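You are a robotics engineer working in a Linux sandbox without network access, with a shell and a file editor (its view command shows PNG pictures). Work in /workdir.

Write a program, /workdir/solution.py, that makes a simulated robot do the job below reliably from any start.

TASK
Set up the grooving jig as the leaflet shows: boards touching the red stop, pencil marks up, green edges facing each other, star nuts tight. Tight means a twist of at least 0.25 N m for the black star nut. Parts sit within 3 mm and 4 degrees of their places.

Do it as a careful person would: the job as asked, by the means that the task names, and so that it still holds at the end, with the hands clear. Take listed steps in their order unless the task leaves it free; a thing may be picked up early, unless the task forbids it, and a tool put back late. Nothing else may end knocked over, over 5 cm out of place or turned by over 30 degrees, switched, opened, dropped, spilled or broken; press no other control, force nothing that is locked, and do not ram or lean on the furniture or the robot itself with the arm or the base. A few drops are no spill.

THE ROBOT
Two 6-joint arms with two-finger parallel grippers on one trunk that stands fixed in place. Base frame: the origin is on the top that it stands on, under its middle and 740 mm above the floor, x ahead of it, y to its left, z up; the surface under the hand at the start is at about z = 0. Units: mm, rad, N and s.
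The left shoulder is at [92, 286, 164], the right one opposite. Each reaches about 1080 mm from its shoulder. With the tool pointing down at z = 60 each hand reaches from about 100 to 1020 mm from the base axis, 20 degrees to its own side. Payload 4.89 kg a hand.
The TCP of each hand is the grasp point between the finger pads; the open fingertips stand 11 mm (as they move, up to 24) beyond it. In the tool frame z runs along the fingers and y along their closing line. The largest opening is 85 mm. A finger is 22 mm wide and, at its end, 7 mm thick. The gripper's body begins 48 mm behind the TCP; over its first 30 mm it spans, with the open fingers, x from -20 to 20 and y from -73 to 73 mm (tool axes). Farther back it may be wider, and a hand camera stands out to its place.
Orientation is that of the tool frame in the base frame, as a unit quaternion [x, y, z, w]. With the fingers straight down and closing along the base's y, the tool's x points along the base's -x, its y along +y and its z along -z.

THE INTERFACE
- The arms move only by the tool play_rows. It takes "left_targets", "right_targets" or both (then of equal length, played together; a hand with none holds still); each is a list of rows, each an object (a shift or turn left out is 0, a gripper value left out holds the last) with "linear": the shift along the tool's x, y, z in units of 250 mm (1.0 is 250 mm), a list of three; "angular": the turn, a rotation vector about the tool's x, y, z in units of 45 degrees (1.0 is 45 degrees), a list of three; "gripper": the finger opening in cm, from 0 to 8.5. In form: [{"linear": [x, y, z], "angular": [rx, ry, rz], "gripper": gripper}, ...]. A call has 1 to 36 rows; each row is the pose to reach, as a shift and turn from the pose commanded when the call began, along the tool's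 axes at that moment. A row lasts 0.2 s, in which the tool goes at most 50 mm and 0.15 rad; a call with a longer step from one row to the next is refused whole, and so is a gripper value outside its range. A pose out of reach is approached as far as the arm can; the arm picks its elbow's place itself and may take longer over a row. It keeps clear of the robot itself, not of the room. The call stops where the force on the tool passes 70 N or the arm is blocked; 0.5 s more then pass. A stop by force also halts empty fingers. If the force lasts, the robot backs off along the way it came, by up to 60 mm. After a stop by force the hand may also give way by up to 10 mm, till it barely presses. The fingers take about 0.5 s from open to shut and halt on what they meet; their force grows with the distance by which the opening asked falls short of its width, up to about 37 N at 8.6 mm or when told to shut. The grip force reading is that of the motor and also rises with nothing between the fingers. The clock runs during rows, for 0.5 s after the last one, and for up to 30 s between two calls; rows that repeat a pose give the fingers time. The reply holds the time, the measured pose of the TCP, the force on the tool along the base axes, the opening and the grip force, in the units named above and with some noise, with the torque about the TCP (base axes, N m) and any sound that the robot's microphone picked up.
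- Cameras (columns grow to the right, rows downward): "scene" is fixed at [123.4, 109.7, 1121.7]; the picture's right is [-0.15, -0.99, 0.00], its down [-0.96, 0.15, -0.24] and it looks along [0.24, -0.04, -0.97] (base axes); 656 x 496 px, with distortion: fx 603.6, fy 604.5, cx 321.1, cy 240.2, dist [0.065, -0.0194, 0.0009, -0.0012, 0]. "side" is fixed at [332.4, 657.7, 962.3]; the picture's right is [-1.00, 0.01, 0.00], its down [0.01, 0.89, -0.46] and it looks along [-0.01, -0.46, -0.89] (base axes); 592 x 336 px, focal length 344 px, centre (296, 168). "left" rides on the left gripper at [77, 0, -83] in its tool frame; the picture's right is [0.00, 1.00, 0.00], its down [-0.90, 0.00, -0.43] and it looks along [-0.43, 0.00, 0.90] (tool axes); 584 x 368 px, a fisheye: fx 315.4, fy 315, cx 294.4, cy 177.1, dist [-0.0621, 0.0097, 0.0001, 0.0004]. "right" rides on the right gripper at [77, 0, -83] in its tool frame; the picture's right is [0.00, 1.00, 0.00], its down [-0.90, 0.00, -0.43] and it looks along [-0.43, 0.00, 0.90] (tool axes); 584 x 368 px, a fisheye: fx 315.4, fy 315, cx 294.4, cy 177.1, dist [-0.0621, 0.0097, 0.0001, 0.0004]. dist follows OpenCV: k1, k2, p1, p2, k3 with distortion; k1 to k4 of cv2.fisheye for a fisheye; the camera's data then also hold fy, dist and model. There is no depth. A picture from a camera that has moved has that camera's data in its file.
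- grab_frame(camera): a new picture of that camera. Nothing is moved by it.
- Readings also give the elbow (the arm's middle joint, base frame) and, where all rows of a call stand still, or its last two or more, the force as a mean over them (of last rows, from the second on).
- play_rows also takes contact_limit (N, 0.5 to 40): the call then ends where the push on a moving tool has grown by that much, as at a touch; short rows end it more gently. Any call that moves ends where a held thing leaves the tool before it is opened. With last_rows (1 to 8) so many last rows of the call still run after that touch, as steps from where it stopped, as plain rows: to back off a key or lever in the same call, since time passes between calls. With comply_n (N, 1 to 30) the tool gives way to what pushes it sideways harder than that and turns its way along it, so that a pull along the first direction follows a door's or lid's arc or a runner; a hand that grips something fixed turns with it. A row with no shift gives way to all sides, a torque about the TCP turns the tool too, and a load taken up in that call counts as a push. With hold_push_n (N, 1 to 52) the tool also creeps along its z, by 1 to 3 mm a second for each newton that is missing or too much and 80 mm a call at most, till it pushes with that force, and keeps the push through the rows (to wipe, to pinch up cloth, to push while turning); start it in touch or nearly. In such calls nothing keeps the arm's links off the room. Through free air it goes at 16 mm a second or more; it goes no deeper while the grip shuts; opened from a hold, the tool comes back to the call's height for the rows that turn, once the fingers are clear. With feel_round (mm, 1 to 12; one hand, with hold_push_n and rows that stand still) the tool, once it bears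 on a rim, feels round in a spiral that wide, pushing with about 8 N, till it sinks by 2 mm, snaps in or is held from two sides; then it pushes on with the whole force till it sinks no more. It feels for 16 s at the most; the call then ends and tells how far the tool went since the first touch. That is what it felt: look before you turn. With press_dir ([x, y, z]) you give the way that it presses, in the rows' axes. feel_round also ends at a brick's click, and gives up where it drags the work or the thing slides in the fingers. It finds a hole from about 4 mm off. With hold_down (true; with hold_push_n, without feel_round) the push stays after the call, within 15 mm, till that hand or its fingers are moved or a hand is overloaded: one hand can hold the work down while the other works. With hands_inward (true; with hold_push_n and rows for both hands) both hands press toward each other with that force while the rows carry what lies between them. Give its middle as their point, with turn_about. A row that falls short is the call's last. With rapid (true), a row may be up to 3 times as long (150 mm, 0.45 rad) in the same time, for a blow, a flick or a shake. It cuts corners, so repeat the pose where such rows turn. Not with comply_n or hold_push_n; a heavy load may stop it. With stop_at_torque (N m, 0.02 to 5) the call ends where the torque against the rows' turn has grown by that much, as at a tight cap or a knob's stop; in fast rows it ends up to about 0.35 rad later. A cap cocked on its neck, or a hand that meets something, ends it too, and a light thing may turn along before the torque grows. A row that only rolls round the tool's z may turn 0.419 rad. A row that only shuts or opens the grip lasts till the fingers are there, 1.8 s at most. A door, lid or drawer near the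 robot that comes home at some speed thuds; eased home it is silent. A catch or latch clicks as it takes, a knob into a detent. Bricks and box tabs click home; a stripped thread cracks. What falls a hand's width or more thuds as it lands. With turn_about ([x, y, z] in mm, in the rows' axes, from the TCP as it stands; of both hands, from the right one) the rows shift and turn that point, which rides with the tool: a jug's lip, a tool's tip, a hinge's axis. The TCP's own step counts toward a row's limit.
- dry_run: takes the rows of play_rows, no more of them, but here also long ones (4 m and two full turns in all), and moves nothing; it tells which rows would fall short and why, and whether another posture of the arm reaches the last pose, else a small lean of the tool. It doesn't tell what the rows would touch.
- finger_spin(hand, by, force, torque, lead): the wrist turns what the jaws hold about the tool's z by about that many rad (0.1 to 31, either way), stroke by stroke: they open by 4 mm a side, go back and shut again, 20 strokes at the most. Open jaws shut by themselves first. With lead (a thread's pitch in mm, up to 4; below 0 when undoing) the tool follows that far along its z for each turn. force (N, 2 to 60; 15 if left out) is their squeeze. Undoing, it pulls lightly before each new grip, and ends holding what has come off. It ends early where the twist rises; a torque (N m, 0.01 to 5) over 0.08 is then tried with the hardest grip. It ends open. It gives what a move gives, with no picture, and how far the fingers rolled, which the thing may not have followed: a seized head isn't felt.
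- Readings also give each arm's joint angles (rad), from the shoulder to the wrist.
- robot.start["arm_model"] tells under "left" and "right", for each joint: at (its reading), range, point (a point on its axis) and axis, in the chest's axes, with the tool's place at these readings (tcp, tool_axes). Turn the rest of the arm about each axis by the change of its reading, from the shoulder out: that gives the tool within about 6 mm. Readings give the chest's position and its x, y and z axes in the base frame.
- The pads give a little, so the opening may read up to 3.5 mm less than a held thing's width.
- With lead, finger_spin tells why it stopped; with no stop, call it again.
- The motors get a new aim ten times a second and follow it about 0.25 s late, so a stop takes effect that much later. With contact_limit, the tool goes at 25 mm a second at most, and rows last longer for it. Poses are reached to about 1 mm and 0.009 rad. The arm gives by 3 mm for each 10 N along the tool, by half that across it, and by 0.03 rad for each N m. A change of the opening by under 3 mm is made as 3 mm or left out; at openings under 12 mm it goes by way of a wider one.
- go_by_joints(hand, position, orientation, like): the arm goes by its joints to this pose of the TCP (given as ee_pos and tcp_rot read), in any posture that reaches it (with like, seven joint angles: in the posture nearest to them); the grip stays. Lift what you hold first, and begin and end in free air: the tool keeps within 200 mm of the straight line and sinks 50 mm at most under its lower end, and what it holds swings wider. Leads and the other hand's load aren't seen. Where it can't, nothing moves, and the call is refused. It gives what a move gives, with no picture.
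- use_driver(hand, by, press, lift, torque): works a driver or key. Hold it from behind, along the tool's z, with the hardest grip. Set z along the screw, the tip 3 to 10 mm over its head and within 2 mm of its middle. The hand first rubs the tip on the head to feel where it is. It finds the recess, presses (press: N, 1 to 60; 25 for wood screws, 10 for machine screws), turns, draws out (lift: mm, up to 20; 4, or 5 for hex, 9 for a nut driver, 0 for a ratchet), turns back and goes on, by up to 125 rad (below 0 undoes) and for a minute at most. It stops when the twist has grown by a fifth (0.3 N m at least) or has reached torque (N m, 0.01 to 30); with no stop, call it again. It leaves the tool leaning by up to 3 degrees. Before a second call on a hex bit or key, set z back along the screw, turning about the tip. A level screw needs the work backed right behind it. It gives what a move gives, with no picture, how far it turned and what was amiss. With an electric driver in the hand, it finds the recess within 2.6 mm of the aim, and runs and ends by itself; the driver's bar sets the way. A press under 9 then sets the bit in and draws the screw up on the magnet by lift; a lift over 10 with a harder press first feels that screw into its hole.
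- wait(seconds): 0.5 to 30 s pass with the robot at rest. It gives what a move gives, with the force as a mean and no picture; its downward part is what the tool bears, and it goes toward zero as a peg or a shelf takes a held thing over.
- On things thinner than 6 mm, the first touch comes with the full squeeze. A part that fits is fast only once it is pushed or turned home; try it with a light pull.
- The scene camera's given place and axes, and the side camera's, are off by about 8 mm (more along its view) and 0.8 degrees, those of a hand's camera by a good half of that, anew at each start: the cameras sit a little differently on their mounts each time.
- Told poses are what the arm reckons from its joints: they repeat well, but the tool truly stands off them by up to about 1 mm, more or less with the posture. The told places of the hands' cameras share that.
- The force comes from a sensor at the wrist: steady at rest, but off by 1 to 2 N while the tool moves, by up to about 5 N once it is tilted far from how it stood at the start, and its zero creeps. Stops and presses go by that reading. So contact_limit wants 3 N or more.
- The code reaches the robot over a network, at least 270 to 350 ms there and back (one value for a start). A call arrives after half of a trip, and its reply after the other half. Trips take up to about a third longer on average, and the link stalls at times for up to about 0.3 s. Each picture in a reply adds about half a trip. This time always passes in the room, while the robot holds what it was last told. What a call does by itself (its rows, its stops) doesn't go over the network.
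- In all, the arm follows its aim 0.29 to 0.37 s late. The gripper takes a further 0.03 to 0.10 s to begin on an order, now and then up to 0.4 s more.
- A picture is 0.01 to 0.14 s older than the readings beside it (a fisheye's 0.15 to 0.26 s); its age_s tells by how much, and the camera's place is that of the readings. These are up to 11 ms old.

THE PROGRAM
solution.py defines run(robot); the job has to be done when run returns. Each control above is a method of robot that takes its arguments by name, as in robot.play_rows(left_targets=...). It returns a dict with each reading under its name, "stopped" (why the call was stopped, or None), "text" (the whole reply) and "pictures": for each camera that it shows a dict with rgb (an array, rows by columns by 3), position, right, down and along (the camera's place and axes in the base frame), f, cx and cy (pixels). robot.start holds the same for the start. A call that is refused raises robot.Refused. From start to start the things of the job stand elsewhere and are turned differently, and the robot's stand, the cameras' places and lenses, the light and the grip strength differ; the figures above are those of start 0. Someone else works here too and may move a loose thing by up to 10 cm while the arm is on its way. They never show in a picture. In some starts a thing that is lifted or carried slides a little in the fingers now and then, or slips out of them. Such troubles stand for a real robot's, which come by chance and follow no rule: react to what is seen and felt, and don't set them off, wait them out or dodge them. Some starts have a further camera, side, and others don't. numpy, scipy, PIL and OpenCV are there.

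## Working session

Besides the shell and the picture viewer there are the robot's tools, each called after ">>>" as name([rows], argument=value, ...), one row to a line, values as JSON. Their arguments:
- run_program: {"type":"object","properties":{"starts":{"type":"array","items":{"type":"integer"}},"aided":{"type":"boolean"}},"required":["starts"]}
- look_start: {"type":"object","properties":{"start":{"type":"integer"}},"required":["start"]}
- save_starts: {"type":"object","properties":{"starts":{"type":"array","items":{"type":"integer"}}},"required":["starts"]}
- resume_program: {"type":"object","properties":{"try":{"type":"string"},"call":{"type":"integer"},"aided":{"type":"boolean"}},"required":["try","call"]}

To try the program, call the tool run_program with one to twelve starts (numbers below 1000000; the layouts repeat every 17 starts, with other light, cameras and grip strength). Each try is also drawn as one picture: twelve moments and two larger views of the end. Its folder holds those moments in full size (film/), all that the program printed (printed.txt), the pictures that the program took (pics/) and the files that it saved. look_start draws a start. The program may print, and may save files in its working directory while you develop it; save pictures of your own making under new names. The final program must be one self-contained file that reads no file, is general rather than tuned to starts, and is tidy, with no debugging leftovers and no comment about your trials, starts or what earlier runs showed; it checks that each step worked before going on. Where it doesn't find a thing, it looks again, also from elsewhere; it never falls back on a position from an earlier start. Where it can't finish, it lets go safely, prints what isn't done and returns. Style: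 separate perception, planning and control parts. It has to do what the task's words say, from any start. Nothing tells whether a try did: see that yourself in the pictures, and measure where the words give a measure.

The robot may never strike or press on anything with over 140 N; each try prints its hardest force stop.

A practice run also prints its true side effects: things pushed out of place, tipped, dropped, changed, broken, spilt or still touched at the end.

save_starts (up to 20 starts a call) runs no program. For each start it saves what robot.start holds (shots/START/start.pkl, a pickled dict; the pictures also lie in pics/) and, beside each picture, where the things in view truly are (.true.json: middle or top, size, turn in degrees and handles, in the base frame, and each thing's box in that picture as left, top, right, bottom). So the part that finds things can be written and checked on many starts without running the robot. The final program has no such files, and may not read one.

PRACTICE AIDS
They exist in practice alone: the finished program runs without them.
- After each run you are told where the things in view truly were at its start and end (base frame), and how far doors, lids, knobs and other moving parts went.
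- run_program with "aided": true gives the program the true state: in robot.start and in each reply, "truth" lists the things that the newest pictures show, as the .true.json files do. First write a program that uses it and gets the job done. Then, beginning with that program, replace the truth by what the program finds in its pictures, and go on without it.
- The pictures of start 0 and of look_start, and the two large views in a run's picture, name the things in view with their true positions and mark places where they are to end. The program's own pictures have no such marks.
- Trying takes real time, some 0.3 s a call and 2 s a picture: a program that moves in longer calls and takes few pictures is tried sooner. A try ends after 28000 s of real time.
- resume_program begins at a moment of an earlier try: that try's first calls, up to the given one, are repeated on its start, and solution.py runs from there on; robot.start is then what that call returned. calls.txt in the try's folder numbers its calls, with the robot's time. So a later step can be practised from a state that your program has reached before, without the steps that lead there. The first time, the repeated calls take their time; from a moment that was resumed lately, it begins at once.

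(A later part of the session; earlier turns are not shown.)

```bash
cd /workdir && cat src/a_head.py
```

```text
"""Sets up the grooving jig: two boards, two fence strips, two guide rails, four washers, four star nuts.

Units are mm, rad, N and s. A pose is a 4 x 4 matrix in the robot's base frame.
The file has five parts: geometry, perception, planning, control and the job itself.
"""
import contextlib
import itertools
from collections import Counter
from dataclasses import dataclass
from functools import cached_property

import cv2
import numpy as np
from scipy import ndimage
from scipy.spatial.transform import Rotation


# ======================================================================================
# Geometry
# ======================================================================================

UP = np.array([0.0, 0.0, 1.0])


def rigid(position=(0, 0, 0), turn=(0, 0, 0)):
    """The pose with this position and this rotation vector."""
    pose = np.eye(4)
    pose[:3, :3] = cv2.Rodrigues(np.asarray(turn, float))[0]
    pose[:3, 3] = position
    return pose


def level(x=0.0, y=0.0, z=0.0, yaw=0.0):
    return rigid((x, y, z), (0, 0, yaw))


def inverse(pose):
    back = np.eye(4)
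    back[:3, :3] = pose[:3, :3].T
    back[:3, 3] = -pose[:3, :3].T @ pose[:3, 3]
    return back


def carry(pose, points):
    return np.asarray(points, float) @ pose[:3, :3].T + pose[:3, 3]


def shifted(pose, shift):
    moved = pose.copy()
    moved[:3, 3] += shift
    return moved


def turn_of(pose):
    return Rotation.from_matrix(pose[:3, :3]).as_rotvec()


def yaw_of(pose):
    return np.arctan2(pose[1, 0], pose[0, 0])


def tilt_of(pose):
    return np.arccos(np.clip(pose[2, 2], -1, 1))


def wrap(angle, period=2 * np.pi):
    return (angle + period / 2) % period - period / 2


def length(vectors):
    return np.linalg.norm(vectors, axis=-1)


def unit(vectors):
    return vectors / np.maximum(length(vectors), 1e-9)[..., None]


def heading(angle):
    return np.stack([np.cos(angle), np.sin(angle), np.zeros_like(angle)], -1)


def turn_between(start, end):
    """The shortest rotation vector that takes one unit vector to another."""
    axis = np.cross(start, end)
    if length(axis) < 1e-6 and np.dot(start, end) < 0:
        return np.pi * unit(np.cross(start, (0.6, 0.8, 0.1)))
    return unit(axis) * np.arctan2(length(axis), np.dot(start, end))


def leant(pose, axis):
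    """The pose, turned no more than it takes to bring its z onto `axis`."""
    return rigid(pose[:3, 3], turn_between(pose[:3, 2], axis)) @ shifted(pose, -pose[:3, 3])


# ---------------------------------------------------------------------------- the hand

FINGERS_DOWN = np.diag([-1.0, 1.0, -1.0, 1.0])
CAMERA_LEAN = np.radians(25.45)
CAMERA_BLOCK = ((20, -28, -120), (100, 28, -68))
FULL_GAP, FINGER_HALF = 85.0, 11.0


def tool_pose(position, yaw=0.0, pitch=0.0):
    """Fingers down; the camera looks toward `yaw`, and `pitch` lifts the fingers that way."""
    return rigid(position, (0, 0, yaw)) @ rigid(turn=(0, -pitch, 0)) @ FINGERS_DOWN


def tip_reach(gap):
    """How far the fingertips stand beyond the TCP at this opening."""
    return float(np.interp(gap, (0, 10, 24, 36, 52, 70, 85), (23.8, 24.0, 23.7, 22.9, 20.5, 15.8, 11.3)))


def slant_of(tool):
    """How far the fingers point away from straight down."""
    return np.pi - tilt_of(tool)


def hand_blocks(gap):
    """The gripper as boxes (low corner, high corner) in the tool frame."""
    tip, half = tip_reach(gap), gap / 2
    blocks = [((-20, -46 - 0.32 * gap, -78), (20, 46 + 0.32 * gap, -48)),
              ((-38, -45, -142), (38, 45, -78))]
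    for low, high, width, inner, outer in ((-5.5, 0, FINGER_HALF, 0, 7), (-24, -5.5, FINGER_HALF, 0, 13),
                                           (-38, -24, FINGER_HALF, 0, 15), (-48 - tip, -38, 20, -2, 33)):
        blocks.append(((-width, half + inner, tip + low), (width, half + outer, tip + high)))
        blocks.append(((-width, -half - outer, tip + low), (width, -half - inner, tip + high)))
    return np.array(blocks, float)


# ---------------------------------------------------------------------------- the kit
# The jig's frame lies on its top, midway between the studs, with x toward the red stop.

JIG_TOP = 18.0
JIG_HALF, JIG_ENDS = (185.0, 105.0), (-179.9, 190.1)
BENCH_HALF, BENCH_BACK = 615.0, 455.0    # from the jig to the bench's ends, and to the wall behind it
STOP_FACE, STOP_BACK, STOP_HALF, STOP_HEIGHT = 160.5, 180.5, 50.0, 14.0
STUD_X, STUD_Y, STUD_RADIUS, STUD_HEIGHT = 62.55, 71.3, 4.0, 37.0
CORNER_SIGNS = np.array([(1, 1, 0), (1, -1, 0), (-1, 1, 0), (-1, -1, 0)], float)
STUDS = CORNER_SIGNS * (STUD_X, STUD_Y, 0)
SCREWS = [(x, y, 0) for x in (-162.1, 172.3) for y in (-88.1, 88.1)]


@dataclass(eq=False)
class Kind:
    """A kind of part. Its frame lies in the middle of its top, with x along it."""
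    name: str
    length: float
    width: float
    thickness: float
    material: str = ""
    hole_offset: float = 0.0
    mark: tuple = ()      # a material, and the spots where it shows only if the part lies the right way round
    discs: tuple = ()     # what a round part is made of: (radius, top, bottom)
    ridges: tuple = ()

    @property
    def block(self):
        return np.array([(-self.length / 2, -self.width / 2, -self.thickness), (self.length / 2, self.width / 2, 0)])

    @property
    def middle(self):
        """The middle of what the fingers hold."""
        return (self.discs[0][2] if self.discs else -self.thickness) / 2 * UP

    def solids(self, pose):
        """The part as (frame, boxes in that frame) pairs."""
        if not self.discs:
            return [(pose, [self.block, *self.ridges])]
        blocks = [((-radius, -0.35 * radius, bottom), (radius, 0.35 * radius, top))
                  for radius, top, bottom in self.discs]
        return [(pose @ level(yaw=turn * np.pi / 4), blocks) for turn in range(4)]

    def underside(self, pose):
        """The height of the part's lowest point."""
        if not self.discs:
            return carry(pose, list(itertools.product(*self.block.T)))[:, 2].min()
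        return pose[2, 3] + min(height * pose[2, 2] - radius * length(pose[2, :2])
                                for radius, *heights in self.discs for height in heights)


BOARD = Kind("board", 320, 52, 16, "maple", mark=("maple", [(x, y, 0) for x in (-147, -149, -151) for y in (-1, 0, 1)]))
STRIP = Kind("fence strip", 240, 36, 16, "walnut", STUD_X)
RAIL = Kind("guide rail", 192, 40, 12, "beech", STUD_Y, ("green", [(x, -17, 0) for x in range(-90, 91, 10)]))
WASHER = Kind("washer", 24, 24, 2, discs=((12, 0, -2),))
NUT = Kind("star nut", 39.5, 39.5, 25, discs=((19.75, 0, -13), (9.5, -13, -25)))
HARDWARE_BOARD = Kind("hardware board", 400, 52, 9, "plywood",
                      ridges=tuple(((x - 3, -18, 0), (x + 3, 18, 8)) for x in (-66, -22, 22, 66)))
HOLE_RADIUS, GREEN_BAND, PENCIL_SPACING, THREAD_PITCH = 4.5, 6.0, 36.0, 1.25
LEAFLET_WIDTH, LEAFLET_LENGTH, LEAFLET_SLOPE = 420.0, 297.0, np.radians(63)
```

```bash
cd /workdir && sed -n 295,430p src/c_plan.py
```

```text
    MARGIN = 12.0
    SHYNESS = np.r_[8, 8, 12, 16, 29, 29, np.full(16, 16)]    # how far the robot keeps its hand off its arms' balls

    def __init__(self, arm, obstacles, other_arm, gap, load=()):
        self.arm, self.obstacles, self.other_arm = arm, obstacles, other_arm
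        self.body = Boxes([(np.eye(4), hand_blocks(gap)), (np.eye(4), CAMERA_BLOCK), *load])

    def clearance(self, poses):
        """The least distance to anything at each of these tool poses; below zero also out of reach."""
        poses = np.asarray(poses)
        balls = self.arm.balls(poses)
        near = np.concatenate([balls[:, :self.arm.BALLS_TO_ELBOW], np.tile(self.other_arm, (len(poses), 1, 1))], 1)
        near[..., :3] = (near[..., :3] - poses[:, None, :3, 3]) @ poses[:, :3, :3]
        near[..., 3] += np.resize(self.SHYNESS, near.shape[1])
        between = length(balls[:, :, None, :3] - self.other_arm[:, :3]) - balls[:, :, None, 3] - self.other_arm[:, 3]
        gaps = [self.body.gap_to_boxes(poses, self.obstacles), self.body.gap_to_balls(near), between.min((1, 2)) - 15,
                self.obstacles.gap_to_balls(balls[:, self.arm.BALLS_OF_FOOT:]) - 5]
        return np.where(self.arm.solve(poses)[2] > 0.04, np.min(gaps, 0), -1e3)

    def along(self, poses):
        return self.clearance(self.arm.rows_through(poses, 15, 0.08)).min()

    def route(self, start, goal):
        """Poses through which the tool gets clear from start to goal, or None."""
        ends = self.clearance([start, goal])
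        if ends[1] < 0:
            return None
        needed = min(self.MARGIN, ends.min() - 1)

        def free(*poses):
            return self.along(poses) >= needed

        def ways():
            yield []
            for lift in (0, 50):
                rises = [(end, max(start[2, 3], goal[2, 3]) + lift - end[2, 3]) for end in (start, goal)]
                yield [shifted(end, rise * UP) for end, rise in rises if rise > 1]
            outward, inward, stops = [], [], self.stops_between(start, goal)
            for stop in stops[self.clearance(stops) > needed][:120]:
                if free(start, stop):
                    outward.append(stop)
                    yield from ([stop, *more] for more in [[]] + [[other] for other in inward[:4]])
                if free(stop, goal):
                    inward.append(stop)
                    yield from ([other, stop] for other in outward[:4])

        return next(([*way, goal] for way in ways() if free(start, *way, goal)), None)

    def stops_between(self, start, goal):
        """Poses scattered about the arc round the arm's foot, none below its lower end; the nearest to it first."""
        chance, cost = np.random.default_rng(0), np.array([1, 1, 1, 300, 300, 300, 150])
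        start, goal = self.arm.split(start), self.arm.split(goal)
        shares = np.clip(chance.uniform(-0.2, 1.2, 500), 0, 1)
        ends = np.array([start, goal])[:, :2] - self.arm.base[:2]
        radii, angles = (np.interp(shares, (0, 1), both) for both in (length(ends), np.arctan2(ends[:, 1], ends[:, 0])))
        stops = start + shares[:, None] * (goal - start)
        stops[:, :3] = self.arm.base + radii[:, None] * heading(angles)
        stops[:, 2] = chance.uniform(min(start[2], goal[2]), max(start[2], goal[2]) + 120, 500)
        scatter = chance.uniform(0.5, 2, (500, 1)) * chance.normal(0, (90, 90, 0, 0, 0, 0, 0.5), stops.shape)
        stops += scatter
        order = np.argsort(length((stops - start) * cost) + length((stops - goal) * cost) + length(scatter * cost))
        return np.array([self.arm.join(stop) for stop in stops[order]])


PARKED = {"left": tool_pose((300, 720, 400), 0.8), "right": tool_pose((300, -720, 400), -0.8)}
OTHER_SIDE = {"left": "right", "right": "left"}
GRIP_DEPTH, PINCH_START, RELEASE, MOST_SLANT = 9.5, 2.5, 4.5, np.radians(56)
ROUND_YAWS = np.radians(np.add.outer((0, 30, 15, 45), np.arange(0, 360, 60))).ravel()


def lift_for(kind):
    """How high a part is lifted: over all that lies about, and a long part higher, as it may swing."""
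    return 72 + 0.09 * kind.length


@dataclass
class Grip:
    """A way to hold a part: `hold` is the tool's pose in the part's frame."""
    side: str
    part: Part
    hold: np.ndarray
    opening: float

    def tool_at(self, part_pose):
        return part_pose @ self.hold


def is_pinch(kind, hold):
    return kind is WASHER and carry(inverse(hold), kind.middle)[2] > tip_reach(kind.width)


def hold_with_tips_at(kind, tips):
    return tips @ rigid((0, 0, -tip_reach(kind.width)))


def flat_holds(kind, plain):
    """Holds across a flat part, handiest first; `plain` ones are upright and near its middle."""
    offsets = np.arange(0, 46 if plain else kind.length / 2 - 14, 15)
    leans = (0,) if plain else np.radians((0, 15, -15, 30, -30))
    options = itertools.product(np.r_[offsets, -offsets[1:]], leans, (GRIP_DEPTH, GRIP_DEPTH - 2), (0, np.pi))
    for offset, lean, depth, yaw in sorted(options, key=lambda one: abs(one[0]) + 120 * abs(one[1]) - 20 * one[2]):
        yield hold_with_tips_at(kind, tool_pose((offset, 0, 8 * abs(np.sin(lean)) - depth), yaw, lean))


def straight_holds(kind):
    """Holds along a round part's axis; a nut is best taken between its lobes."""
    for depth, yaw in itertools.product((13, 10) if kind is NUT else (4.5,), ROUND_YAWS):
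        yield hold_with_tips_at(kind, tool_pose((0, 0, -depth), yaw))


def level_diameters(part):
    """The yaws at which level fingers close along a diameter of a round part."""
    axis = part.pose[:3, 2]
    if abs(axis[2]) > (0.97 if part.kind is NUT else 0.995):
        return yaw_of(part.pose) + ROUND_YAWS[:12 if part.kind is NUT else None]
    return np.arctan2(axis[1], axis[0]) + np.array([0, np.pi])


def rim_holds(part):
    """Holds on a round part's rim with the fingers level, those first that lie nearest to its axis."""
    seats = {NUT: ((0, 6.5), (4, 5), (-4, 5), (7, 3), (-7, 3)),
             WASHER: ((0, 4), (5, 3), (-5, 3), (8.5, 3), (-8.5, 3))}[part.kind]
    pitches = np.radians((0, 12, -12, 24, -24, 35, -35, 45, -45, 55, -55))
    holds = []
    for yaw, pitch, (aside, beyond) in itertools.product(level_diameters(part), pitches, seats):
        tips = tool_pose(part.middle, yaw, pitch) @ rigid((aside, 0, beyond))
        holds.append(hold_with_tips_at(part.kind, inverse(part.pose) @ tips))
    return sorted(holds, key=lambda hold: round(slant_of(hold) / 0.1))


def pinch_holds(part):
    """Upright fingertips ride up over a washer that lies flat; their corners take it, once they touch down."""
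    leans = np.radians((-40, -30, -50, 30, -22, 22))
    for aside, lean, yaw in itertools.product((0, 2, -2), leans, level_diameters(part)):
        corner = tool_pose(part.middle + PINCH_START * UP + aside * heading(yaw), yaw, lean)
```

```bash
cd /workdir && cat src/d_control.py && sed -n 1,290p src/e_job.py
```

```text
# ======================================================================================
# Control
# ======================================================================================

ROW_SHIFT, ROW_TURN, ROWS_PER_CALL = 45.0, 0.14, 36


class Setback(Exception):
    """Something did not go as planned."""


class Hand:
    """One arm with its gripper and camera. Moves are given as poses of the tool."""

    def __init__(self, rig, side):
        self.rig, self.side = rig, side
        self.lens = Lens(rig.robot.start["pictures"][side])
        self.arm = ArmModel(rig.robot.start["arm_model"][side], rig.robot.start["chest position"])
        self.aim, self.grip = self.pose, None

    def read(self, name):
        return self.rig.reply[f"{self.side}_{name}"]

    @property
    def pose(self):
        return rigid(self.read("ee_pos"), Rotation.from_quat(self.read("tcp_rot")).as_rotvec())

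    @property
    def gap(self):
        return self.read("finger_gap")

    @property
    def holds(self):
        return self.grip is not None and abs(self.gap - self.grip.part.kind.width) < 5

    def track_aim(self, goal):
        """Rows count from the pose last commanded, which the arm meets but for a little friction."""
        miss = inverse(goal) @ self.pose
        share = 0.25 if length(miss[:3, 3]) < 0.9 and length(turn_of(miss)) < 0.008 else 1.0
        self.aim = goal @ rigid(share * miss[:3, 3], share * turn_of(miss))

    def play(self, poses, gap=None, **options):
        """Runs through the poses, one a row; tells why it stopped, or None."""
        for first in range(0, len(poses), ROWS_PER_CALL):
            batch = poses[first:first + ROWS_PER_CALL]
            steps = inverse(poses[first - 1] if first else self.aim) @ np.array(batch)
            opening = {} if gap is None else {"gripper": float(np.clip(gap, 0, FULL_GAP)) / 10}
            rows = [dict(opening, linear=(step[:3, 3] / 250).tolist(), angular=(turn_of(step) / (np.pi / 4)).tolist())
                    for step in steps]
            stopped = self.rig.call("play_rows", **{f"{self.side}_targets": rows}, **options)["stopped"]
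            self.track_aim(batch[-1])
            if stopped:
                return stopped
        return None

    def move(self, *goals, gap=None, step=ROW_SHIFT):
        """Goes through the goals in free air; an arm that lags is given time."""
        for way in (goals, goals[-1:]):
            stopped = self.play(self.arm.rows_through([self.aim, *way], step, ROW_TURN) + [way[-1]], gap)
            miss = inverse(way[-1]) @ self.pose
            if stopped:
                raise Setback(stopped)
            if length(miss[:3, 3]) < 6 and length(turn_of(miss)) < 0.06:
                return
        raise Setback("the arm did not get there")

    def feel(self, goal, force=4.0, step=4.0):
        """Moves gently toward the goal; tells whether something stopped the tool."""
        return bool(self.play(self.arm.rows_through([self.aim, goal], step, ROW_TURN), contact_limit=force))

    def rise(self, height, gap=None):
        self.move(shifted(self.aim, height * UP), gap=gap, step=25)

    def set_gap(self, gap):
        self.play([self.aim] * 2, gap)

    def feel_for_hole(self, force):
        self.play([self.aim] * 3, hold_push_n=force, feel_round=3)
        self.aim = self.pose

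    def wipe(self, shift, force):
        """Moves the tool along a surface while it presses on it."""
        self.play(self.arm.rows_through([self.aim, shifted(self.aim, shift)], 4, ROW_TURN), hold_push_n=force)
        self.aim = self.pose

    def spin(self, angle, torque):
        """Turns a nut with the fingers; tells how far they rolled and whether the twist reached the torque."""
        reply = self.rig.call("finger_spin", hand=self.side, by=angle, force=15, torque=torque,
                              lead=THREAD_PITCH * np.sign(angle))
        self.aim = self.pose
        return abs(reply["fingers rolled"]), "torque asked for" in (reply["stopped"] or "")

    def look(self):
        data = self.rig.call("grab_frame", camera=self.side)["pictures"][self.side]
        return Picture(data, self.lens, self.pose, self.gap, self.rig.arm_balls())


class Rig:
    """The robot, its newest readings and its two hands."""

    def __init__(self, robot):
        self.robot, self.reply = robot, robot.start
        self.hands = {side: Hand(self, side) for side in PARKED}

    def call(self, name, **arguments):
        try:
            reply = getattr(self.robot, name)(**arguments)
        except self.robot.Refused as refusal:
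            raise Setback(f"the robot refused: {refusal}") from refusal
        self.reply = {**self.reply, **reply}
        return reply

    def arm_balls(self, sides=PARKED):
        return np.concatenate([self.hands[side].arm.balls(self.hands[side].pose[None])[0] for side in sides])


# ---------------------------------------------------------------------------- going about and looking

class Scout:
    """Takes the hands about without collisions, and keeps the scene up to date from their pictures."""

    OVERVIEWS = [((330, 470), (420, 150)), ((260, 420), (340, 90), (470, 300)), ((400, 540), (280, 260), (480, 60))]
    CALIBRATION_VIEWS = [((30, 0, 230), 0, -CAMERA_LEAN), ((-30, 0, 140), 0, 0), ((0, -30, 165), 1, 0),
                         ((0, 20, 95), 1, 0), ((0, 30, 165), -1, 0), ((0, -20, 95), -1, 0)]
    HEIGHTS = {BOARD: (16, 36, 56), STRIP: (16, 36, 56), RAIL: (12, 32, 52), HARDWARE_BOARD: (9,),
               NUT: (18, 36, 54), WASHER: (19, 3, 35, 47)}    # at which a kind is looked for, the usual one first

    def __init__(self, robot):
        self.rig, self.scene = Rig(robot), Scene()
        self.hands = self.rig.hands
        self.planner = Planner(self.scene, {side: hand.arm for side, hand in self.hands.items()})
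        self.overviews = itertools.cycle(self.OVERVIEWS)
        self.oriented, self.facing, self.lost_at, self.vacant = False, 0.0, None, []

    def go(self, hand, goal, gap=None):
        """Moves the hand by a free way; fingers that are to close do so on the way, or first where room is short."""
        grip, other_arm = hand.grip, self.rig.arm_balls([OTHER_SIDE[hand.side]])
        load = grip.part.kind.solids(inverse(grip.hold)) if grip else ()
        for width in dict.fromkeys((max(hand.gap, gap or 0), hand.gap if gap is None else gap)):
            way = self.planner.space(hand.side, width, grip and grip.part, load, other_arm).route(hand.aim, goal)
            if way:
                if width < hand.gap:
                    hand.set_gap(width)
                return hand.move(*way, gap=gap)
        raise Setback("there is no free way for the arm")

    def park(self, hand):
        if length((hand.pose - PARKED[hand.side])[:3, 3]) > 10:
            self.go(hand, PARKED[hand.side], FULL_GAP)

    def travel(self, hand, goal, gap=None):
        self.park(self.hands[OTHER_SIDE[hand.side]])
        self.planner.working = hand.side
        self.go(hand, goal, gap)

    def views(self, side, poses):
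        """Pictures from those of the poses that this arm can get to."""
        pictures, space = [], self.planner.space(side, FULL_GAP)
        for pose in poses:
            if space.clearance([pose])[0] > 10:
                self.travel(self.hands[side], pose, FULL_GAP)
                pictures.append(self.hands[side].look())
        return pictures

    def look_at(self, point, height, count):
        return self.views(*self.planner.viewpoints(point, height, count, self.facing))

    def overview(self):
        """Pictures of the whole table, from other places than the last time."""
        spots, pictures = next(self.overviews), []
        for side in (self.planner.working, OTHER_SIDE[self.planner.working]):
            sign = 1 if side == "left" else -1
            own = self.views(side, [tool_pose((x, sign * y, 370), 0, -CAMERA_LEAN) for x, y in spots])
            if not self.hands[side].lens.calibrated:
                learn_table_tint(own)
            pictures += own
        return pictures

    def get_bearings(self):
        """Finds the jig and the leaflet, calibrates both cameras on the jig, and finds the loose parts."""
        for hand in self.hands.values():
            if hand.pose[2, 3] < 360:
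                hand.move(shifted(hand.aim, (-60, 0, 50)))
        for hand in self.hands.values():
            self.park(hand)
        pictures = self.overview()
        jig = find_jig(pictures)
        leaflet = None if jig is None else find_leaflet(pictures, jig)
        if leaflet is None:
            raise Setback("the jig and its leaflet are not to be seen")
        self.scene.jig, self.scene.leaflet, fits = jig, leaflet, []
        poses = [tool_pose(jig[:3, 3] * (1, 1, 0) + offset, turn * np.pi / 2, pitch)
                 for offset, turn, pitch in self.CALIBRATION_VIEWS]
        for side in (self.planner.working, OTHER_SIDE[self.planner.working]):
            close = self.views(side, poses)
            fit, share = calibrate(close, jig) if len(close) > 2 else (jig, 0.0)
            if share < 0.5:
                raise Setback("the jig does not show clearly")
            fits.append(fit)
            pictures += close
        self.scene.jig = level(*np.mean([fit[:3, 3] for fit in fits], 0), yaw_of(sum(fits)))
        self.take_stock(pictures)
        self.oriented = True

    def note_parts(self, kind, pictures, heights, region):
        for height in heights:
            if self.scene.missing(kind) > 0:
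                poses = find_parts(kind, pictures, 10 if kind.discs else 4, height, **region)
                poses = [pose for pose in poses if all(length((pose - gone)[:3, 3]) > 6 for gone in self.vacant)]
                self.scene.add(kind, poses)

    def take_stock(self, pictures):
        """Notes the loose parts anew; one that doesn't show now keeps its last place, till a close look tells."""
        before = {kind: [part.pose for part in self.scene.loose(kind)] for kind in self.HEIGHTS}
        self.scene.parts = self.scene.placed
        bench = {"centre": (340, self.scene.jig[1, 3]), "half": (400, BENCH_HALF + 35)}
        for kind, heights in self.HEIGHTS.items():
            self.note_parts(kind, pictures, heights[:1], bench)
            self.scene.add(kind, before[kind])
            self.note_parts(kind, pictures, heights[1:], bench)

    def look_round(self):
        """Takes stock from other sides than before, closely where a part was lost."""
        self.facing = wrap(self.facing + 0.55, np.pi / 2)
        close = [] if self.lost_at is None else self.look_at(self.lost_at * (1, 1, 0), 210, 3)
        self.take_stock(close + self.overview())

    def search(self, kind):
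        """Looks over the table bit by bit, outward from where a part was last lost."""
        trays = self.scene.loose(HARDWARE_BOARD) if kind.discs else []
        start = self.lost_at if self.lost_at is not None else trays[0].middle if trays else self.scene.jig[:3, 3]
        spots = np.mgrid[140:561:140, -550:551:220, 0:1].reshape(3, -1).T + self.scene.jig[:3, 3] * (0, 1, 0)
        for spot in sorted(spots, key=lambda spot: length(spot - start)):
            region = {"centre": spot[:2], "half": (200, 200)}
            self.note_parts(kind, self.look_at(spot, 150, 2), self.HEIGHTS[kind], region)
            if self.scene.loose(kind):
                return
        self.vacant = []
        raise Setback(f"no {kind.name} is to be found")

    def lose(self, part):
        """Forgets where the part is; returns the setback to raise."""
        self.scene.parts.remove(part)
        self.scene.vacate(part)
        self.lost_at = part.middle
        return Setback(f"the {part.kind.name} is not where it was")

    def examine(self, part):
        pictures = self.look_at(part.middle, 80 if part.kind.discs else 140, 2)
        pose = measure_lying(part.kind, pictures, part.pose) if pictures else None
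        if pose is None or any(Part(part.kind, pose).is_sight_of(other) for other in self.scene.placed):
            self.vacant.append(part.pose)
            raise self.lose(part)
        part.pose = pose

    def jig_in(self, picture, held=None):
        """The jig's pose as this picture shows it."""
        return fit_jig(picture, self.scene.jig, self.scene.placed + ([held] if held else []))

    def inspect(self, slots):
        """Measures the flat parts in these slots from above; returns the picture and those parts that don't show."""
        jig, middle = self.scene.jig, self.scene.jig[:3, 3] * (1, 1, 0)
        yaw = wrap(yaw_of(jig) + np.pi / 2, np.pi)
        poses = [tool_pose(middle + 20 * heading(way) + 205 * UP, way, -CAMERA_LEAN - 0.12)
                 for way in (yaw, yaw + np.pi)]
        options = (self.views(side, [pose]) for pose in poses for side in self.planner.sides_for(middle))
        pictures = next(filter(None, options), None) or self.look_at(middle, 200, 1)
        if not pictures:
            raise Setback("there is no view of the jig")
        seen, unseen = self.jig_in(pictures[0]) @ inverse(jig), []
        for slot in slots:
            guess = self.scene.expected(slot)
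            above = [other for other in self.scene.parts if other.pose[2, 3] > guess[2, 3] + 7]
            pose = measure_placed(slot.kind, pictures[0], seen @ guess, above)
            if pose is None:
                unseen.append(slot.part)
            else:
                slot.part.pose = inverse(seen) @ pose
        return pictures[0], unseen


# ---------------------------------------------------------------------------- taking, putting and pushing

class Worker(Scout):
    """The robot's manual skills."""

    def take(self, grip):
        hand, part, kind = self.hands[grip.side], grip.part, grip.part.kind
        self.planner.failed_grips.append(grip.tool_at(part.pose))
        self.travel(hand, shifted(grip.tool_at(part.pose), lift_for(kind) * UP), grip.opening)
        for height in (28, None):
            pose = measure_again(kind, hand.look(), part.pose)
            if pose is None:
                raise self.lose(part)
            part.pose = pose
            if height:
                hand.move(shifted(grip.tool_at(pose), height * UP))
        goal, pinch = grip.tool_at(part.pose), is_pinch(kind, grip.hold)
        touched = hand.feel(shifted(goal, -7 * pinch * UP), step=2 if pinch else 4)
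        if hand.pose[2, 3] < goal[2, 3] + 2.5:
            if touched:
                hand.rise(-1.2 if pinch else 0.3 + tip_reach(kind.width) - tip_reach(grip.opening))
            hand.set_gap(kind.width - (6.5 if pinch else 10))
            hand.grip = grip
        if not hand.holds:
            hand.grip = None
            hand.set_gap(grip.opening)
            raise Setback(f"the fingers did not get hold of the {kind.name}")
        self.planner.failed_grips.pop()
        grip.hold = inverse(part.pose) @ hand.pose
        hand.rise(self.planner.headroom(grip, part.pose))
        self.measure_hold(hand)
        return hand

    @staticmethod
    def measure_hold(hand):
        """Finds how the part sits in the fingers now; returns the picture."""
        grip, picture = hand.grip, hand.look()
        pose = measure_held(grip.part.kind, picture, picture.tool @ inverse(grip.hold)) if hand.holds else None
        if pose is None:
            raise Setback(f"the {grip.part.kind.name} has slipped")
        grip.part.pose, grip.hold = pose, inverse(pose) @ picture.tool
        return picture

    def carry_over(self, hand, place, least):
        """Carries the held part to at least this high over the place; tells how high it is."""
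        kind = hand.grip.part.kind
        height = max(least, lift_for(kind) - kind.underside(place))
        self.travel(hand, shifted(hand.grip.tool_at(place), height * UP))
        return height

    def let_go(self, hand, pose, gap):
        part, hand.grip = hand.grip.part, None
        hand.set_gap(gap)
        part.pose = pose
        hand.rise(lift_for(part.kind))

    def set_down(self, hand, place):
        grip = hand.grip
        height = self.carry_over(hand, place, 40)
        with contextlib.suppress(Setback):
            self.measure_hold(hand)
        goal, gap = grip.tool_at(place), grip.part.kind.width + RELEASE
        if not hand.holds or not self.planner.reaches(hand.side, shifted(goal, 4 * UP), gap, grip.part):
            raise Setback(f"the {grip.part.kind.name} has slipped")
        hand.move(shifted(goal, height * UP), shifted(goal, 30 * UP))
        hand.feel(shifted(goal, -3 * UP))
        self.let_go(hand, place, grip.opening)

    def line_up(self, hand, place, height, tolerance):
        """Holds the part `height` over a place in the jig's frame; returns the tool's pose with the part there."""
        grip, kind = hand.grip, hand.grip.part.kind
        ends = [(sign * (kind.hole_offset or kind.length / 4), 0, 0) for sign in (-1, 1)]
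        above = self.carry_over(hand, self.scene.jig @ place, height + 18)
        for _ in range(4):
            seen = self.jig_in(self.measure_hold(hand), grip.part) @ place
            if kind.discs:
                self.hold_true(grip)
            miss = carry(grip.part.pose, ends) - carry(shifted(seen, height * UP), ends)
            if length(miss[:, :2]).max() < tolerance and abs(miss[:, 2]).max() < 1.5:
                return shifted(hand.aim, (grip.tool_at(seen) - hand.pose)[2, 3] * UP)
            goal = grip.tool_at(seen)
            if not self.planner.reaches(hand.side, shifted(goal, 5 * UP), kind.width + RELEASE, grip.part):
                raise Setback(f"the {kind.name} can't be fitted as it is held")
            hand.move(*[shifted(goal, stop * UP) for stop in sorted({above, height}, reverse=True)])
            above = height
        return goal

    @staticmethod
    def hold_true(grip):
        """Leaves out what little a round part seems to lean. A nut has to sit on the wrist's axis to be spun."""
        part = grip.part
        tool, middle, leans = grip.tool_at(part.pose), part.middle, slant_of(grip.hold) > np.radians(4)
        if part.kind is NUT and (leans or length(carry(inverse(tool), middle)[:2]) > 2):
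            raise Setback("the star nut sits askew in the fingers")
        if not leans:
            pose = leant(part.pose, -tool[:3, 2])
            part.pose = shifted(pose, middle - carry(pose, part.kind.middle))
            grip.hold = inverse(part.pose) @ tool

    def lay(self, hand, place):
        goal = self.line_up(hand, place, 40, 0.7)
        hand.move(shifted(goal, 20 * UP))
        hand.feel(shifted(goal, -2 * UP))
        if hand.pose[2, 3] > goal[2, 3] + 4:
            raise Setback("something is in the way of the board")

    def slip_over_studs(self, hand, place):
        height = STUD_HEIGHT + 3 - hand.grip.part.kind.underside(place)
        for _ in range(3):
            goal = self.line_up(hand, place, height, 0.45)
            hand.feel(shifted(goal, (height - 7) * UP), step=2)
            if hand.pose[2, 3] > goal[2, 3] + height - 4.5:
                hand.feel_for_hole(8)
            hand.feel(shifted(hand.aim, (goal[2, 3] - 1 - hand.aim[2, 3]) * UP))
            if hand.holds and hand.pose[2, 3] < goal[2, 3] + 2.5:
                return
            hand.rise(goal[2, 3] + height + 10 - hand.aim[2, 3])
        raise Setback(f"the {hand.grip.part.kind.name} does not go over the studs")

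    def fingers_to(self, spot, gap, may_lean=True):
        """Brings the fingertips over a spot in the jig's frame; returns the hand, and its pose with them there."""
        plan = self.planner.fingertips_at(self.scene.jig @ spot, gap, may_lean)
        if plan is None:
```

```bash
cd /workdir && sed -n 290,600p src/e_job.py
```

```text
        if plan is None:
            raise Setback("the fingers have no room")
        hand, pose = self.hands[plan[0]], plan[1]
        self.travel(hand, shifted(pose, 62 * UP), gap)
        return hand, self.jig_in(hand.look()) @ inverse(self.scene.jig) @ pose

    def push(self, start, travel, gap, force):
        """Sets the fingertips down at `start`, in the jig's frame, and pushes along its x with the force at most."""
        hand, pose = self.fingers_to(start, gap)
        way = (self.scene.jig @ start)[:3, 0]
        hand.move(shifted(pose, 18 * UP))
        if hand.feel(pose):
            raise Setback("the fingers met something")
        hand.feel(shifted(pose, travel * way), force, 2)
        hand.move(shifted(hand.aim, -4 * way), shifted(hand.aim, 62 * UP - 4 * way))

    def press(self, spot):
        """Presses down on a spot in the jig's frame; tells how far above it the fingers were stopped."""
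        hand, pose = self.fingers_to(shifted(spot, 24 * UP), 0)
        hand.move(pose)
        hand.feel(shifted(pose, -32 * UP), 12)
        height = (hand.pose - pose)[2, 3] + 24
        hand.rise(70)
        return height

    def drag(self, part, side, pose, shift):
        """Sets the shut fingers on top of a part and draws it along."""
        hand = self.hands[side]
        self.travel(hand, shifted(pose, 62 * UP), 0)
        hand.move(shifted(pose, 12 * UP))
        if not hand.feel(shifted(pose, -12 * UP)):
            raise self.lose(part)
        hand.wipe(shift, 8)
        part.pose = shifted(part.pose, shift)
        hand.rise(62)

    def clear_hands(self):
        """Gets the hands up and empty again after a setback."""
        for hand in self.hands.values():
            if hand.grip and not hand.holds:
                part, hand.grip = hand.grip.part, None
                part.pose = hand.pose
                self.lose(part)
            if hand.pose[2, 3] < 130:
                hand.rise(130 - hand.pose[2, 3])
            if hand.grip:
                place = self.planner.resting_place(hand.grip)
                if place is None:
                    self.release(hand)
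                else:
                    self.set_down(hand, place)

    def release(self, hand):
        """Lowers what the hand holds till it rests on something, and lets go."""
        part = hand.grip.part
        hand.feel(shifted(hand.aim, -hand.aim[2, 3] * UP))
        self.let_go(hand, hand.pose @ inverse(hand.grip.hold), hand.grip.opening)
        self.lose(part)


# ======================================================================================
# The job
# ======================================================================================

TIGHTENING_TORQUE = 0.4
PATIENCE = 18
TROUBLES = (Setback, ValueError, IndexError, cv2.error)    # a picture that makes no sense may upset a fit


class Job:
    """The leaflet's steps, each checked before the next."""

    def __init__(self, robot):
        self.worker = Worker(robot)
        self.scene, self.planner = self.worker.scene, self.worker.planner
        self.step, self.faults = "finding the jig and the parts", ["the last check"]

    def do(self):
        """Works through the steps; after a setback it tidies up and goes on from the first one that isn't done."""
        setbacks = Counter()
        while setbacks[self.step] < PATIENCE:
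            try:
                if setbacks:
                    self.recover()
                self.work()
                break
            except TROUBLES as trouble:
                print(f"{self.step}: {trouble}")
                setbacks[self.step] += 1
        self.withdraw()
        undone = [self.scene.name_of(slot) for slot in self.scene.slots if not slot.checked] + self.faults
        print("Not done: " + ", ".join(undone) if undone else "The jig is set up.")

    def work(self):
        fitters = {BOARD: self.lay_board, STRIP: self.fit_strip, RAIL: self.fit_rail,
                   WASHER: self.fit_washer, NUT: self.fit_nut}
        if not self.worker.oriented:
            self.worker.get_bearings()
        for slot in self.scene.slots:
            if not slot.checked:
                self.step = self.scene.name_of(slot)
                fitters[slot.kind](slot)
                slot.checked = True
        self.step = "the last check"
        self.faults = list(self.board_faults())

    def recover(self):
        self.worker.clear_hands()
        if self.worker.oriented:
            self.worker.look_round()

    def withdraw(self):
        with contextlib.suppress(*TROUBLES):
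            self.worker.clear_hands()
        for hand in self.worker.hands.values():
            with contextlib.suppress(*TROUBLES):
                if hand.grip:
                    self.worker.release(hand)
                self.worker.park(hand)

    # ------------------------------------------------------------------------ fetching

    def fetch(self, slot, pose):
        """Takes a part for the slot in a grip that suits `pose`, in the jig's frame.

        Returns the hand and that pose, turned as suits the grip; or None once the slot is found filled."""
        places = [self.scene.jig @ pose @ level(yaw=turn) for turn in slot.turns]
        for _ in range(8):
            if slot.part:
                return None
            if not self.scene.loose(slot.kind):
                self.worker.search(slot.kind)
            part = self.planner.handiest(self.scene.loose(slot.kind), places)
            self.worker.examine(part)
            if self.scene.adopt(part):
                continue
            plan = self.planner.transfer(part, places)
            if plan:
                return self.worker.take(plan[0]), inverse(self.scene.jig) @ plan[1]
            self.ease(part, places)
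        raise Setback(f"the {slot.kind.name} does not come to lie well")

    def ease(self, part, places):
        """Makes a part easier to take: lays it down afresh, or a neighbour that hems it in, or draws it clear."""
        plan = self.planner.regrip(part, places)
        for other in self.planner.neighbours(part):
            if plan is None:
                self.worker.examine(other)
                plan = self.planner.regrip(other)
        if plan:
            return self.worker.set_down(self.worker.take(plan[0]), plan[1])
        self.planner.failed_grips.clear()
        plan = self.planner.drag(part)
        if plan is None:
            raise Setback(f"the fingers can't get at the {part.kind.name}")
        return self.worker.drag(part, *plan)

    def fill(self, slot, release, put):
        """Fetches a part, has `put` bring it to the pose `release` in the jig's frame, and lets it go there."""
        fetched = self.fetch(slot, release)
        if fetched:
            hand, place = fetched
            put(hand, place)
            self.scene.occupy(slot, hand.grip.part)
            fall = (slot.pose - place)[2, 3] * UP
            self.worker.let_go(hand, self.scene.jig @ shifted(place, fall), slot.kind.width + RELEASE)

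    def see_to(self, slots):
        """Checks from above that the flat parts in these slots lie there; those under others can't have left."""
        unseen = self.worker.inspect(slots)[1]
        for slot in slots:
            if slot.kind is BOARD and any(rail.part for rail in self.scene.slots_of(RAIL)):
                continue
            if slot.part in unseen:
                raise self.worker.lose(slot.part)
            if not self.scene.fits(slot.part, slot):
                self.scene.vacate(slot.part)
                raise Setback(f"a {slot.kind.name} lies beside its place")

    def seat(self, slot):
        """Checks a strip or a rail; where it seems to hang on a stud, presses it down and feels if it lies flat."""
        self.see_to([slot])
        off = inverse(self.scene.jig @ slot.pose) @ slot.part.pose
        for end in (level(x=sign * 0.55 * slot.kind.hole_offset) for sign in (-1, 1)):
            if (off @ end)[2, 3] > 2 and self.worker.press(slot.pose @ end) > 1.5:
                raise Setback("it does not lie flat")
        slot.part.pose = self.scene.jig @ slot.pose

    # ------------------------------------------------------------------------ the steps

    def lay_board(self, slot):
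        """Lays a board a little off its place, where the fingers have room; if they have none, lets it go above it."""
        boards = self.scene.slots_of(BOARD)
        fenced = self.scene.slots_of(STRIP)[boards.index(slot)].part is not None
        crowded = any(other.part and abs(self.scene.misfit(other.part, other)[0][1]) < 7.5 for other in boards)
        offset = (-8.5, (0.7 if fenced else 9.5) * np.sign(slot.pose[1, 3]), (GRIP_DEPTH + 2) * (fenced or crowded))
        self.fill(slot, shifted(slot.pose, offset), self.worker.lay)
        self.see_to([other for other in boards if other.part])

    def square_boards(self):
        """Pushes the boards together, clear of the strips' places, and up to the stop."""
        for slack in (0.8, 0.8, 0.8, 1.5, 1.5):
            self.see_to(self.scene.slots_of(BOARD))
            pushes = self.planner.squaring_pushes(slack)
            if not pushes:
                return
            for slot, start, travel, gap in pushes:
                self.worker.push(start, travel, gap, 8)
                self.scene.note_push(slot, start)
        raise Setback("the boards do not lie together at the stop")

    def fit_strip(self, slot):
        """A strip is let go above its place, as the boards leave no room for the inner finger."""
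        if not slot.part:
            self.square_boards()
        self.fill(slot, shifted(slot.pose, (GRIP_DEPTH + 2) * UP), self.worker.slip_over_studs)
        self.seat(slot)

    def fit_rail(self, slot):
        self.fill(slot, slot.pose, self.worker.slip_over_studs)
        self.seat(slot)

    def fit_washer(self, slot):
        self.fill(slot, shifted(slot.pose, 5 * UP), self.worker.slip_over_studs)
        self.see_on_stud(slot)

    def see_on_stud(self, slot):
        """Checks that a washer or nut sits on its stud; tells how far above its place it is."""
        part = slot.part
        pictures = self.worker.look_at(part.middle, 80, 2)
        pose = measure_on_stud(part.kind, pictures, self.scene.jig @ slot.pose) if pictures else None
        if pose is None:
            raise self.worker.lose(part)
        part.pose = pose
        if not self.scene.fits(part, slot):
            self.scene.vacate(part)
            raise Setback("it lies beside its stud")
        return (pose - self.scene.jig @ slot.pose)[2, 3]

    def fit_nut(self, slot):
        if not any(other.part for other in self.scene.slots_of(NUT)):
            self.square_boards()
        fetched = self.fetch(slot, slot.pose)
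        if fetched:
            hand, place = fetched
            goal = self.worker.line_up(hand, place, 11, 0.45)
            if not hand.feel(shifted(goal, 2 * UP), step=2) or not hand.holds:
                raise Setback("the nut did not meet the stud")
            self.scene.occupy(slot, hand.grip.part)
            slot.part.pose, hand.grip = self.scene.jig @ place, None
        else:
            hand = self.fingers_round(slot)
        tight = self.screw_down(hand)
        hand.rise(50, 58)
        if self.see_on_stud(slot) > 3.5:
            self.unscrew(slot)
            raise Setback("the nut did not run down the thread")
        if not tight:
            raise Setback("the nut is not tight")

    def fingers_round(self, slot):
        """Brings the open fingers round the nut that sits on this stud."""
        top = slot.pose[2, 3] + max(self.see_on_stud(slot), 0)
        tips = level(*slot.pose[:2, 3], top - 13 - tip_reach(NUT.width) + tip_reach(58))
        hand, pose = self.worker.fingers_to(tips, 58, False)
        hand.move(shifted(pose, 20 * UP))
        if hand.feel(pose):
            raise Setback("the fingers met something")
        return hand

    @staticmethod
    def screw_down(hand):
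        """Spins the nut till a fresh grip finds it tight."""
        turned = 0.0
        for _ in range(7):
            rolled, tight = hand.spin(31, TIGHTENING_TORQUE)
            turned += rolled
            if tight and rolled < 1 or turned > 55:
                return tight
        return False

    def unscrew(self, slot):
        hand, part = self.fingers_round(slot), slot.part
        for _ in range(3):
            if abs(hand.gap - NUT.width) > 5:
                hand.spin(-31, 2 * TIGHTENING_TORQUE)
        if abs(hand.gap - NUT.width) < 5:
            self.scene.vacate(part)
            hand.grip = Grip(hand.side, part, next(straight_holds(NUT)), 58)

    def board_faults(self):
        """Yields what is amiss with the boards in the finished jig."""
        picture, unseen = self.worker.inspect(self.scene.slots_of(BOARD))
        for slot in self.scene.slots_of(BOARD):
            if slot.part in unseen or length(self.scene.misfit(slot.part, slot)[0][:2]) > 2.5:
                yield f"{self.scene.name_of(slot)} at the stop"
            elif not pencil_marks_show(picture, slot.part.pose):
                yield f"{self.scene.name_of(slot)} with its pencil marks up"


def run(robot):
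    Job(robot).do()
```

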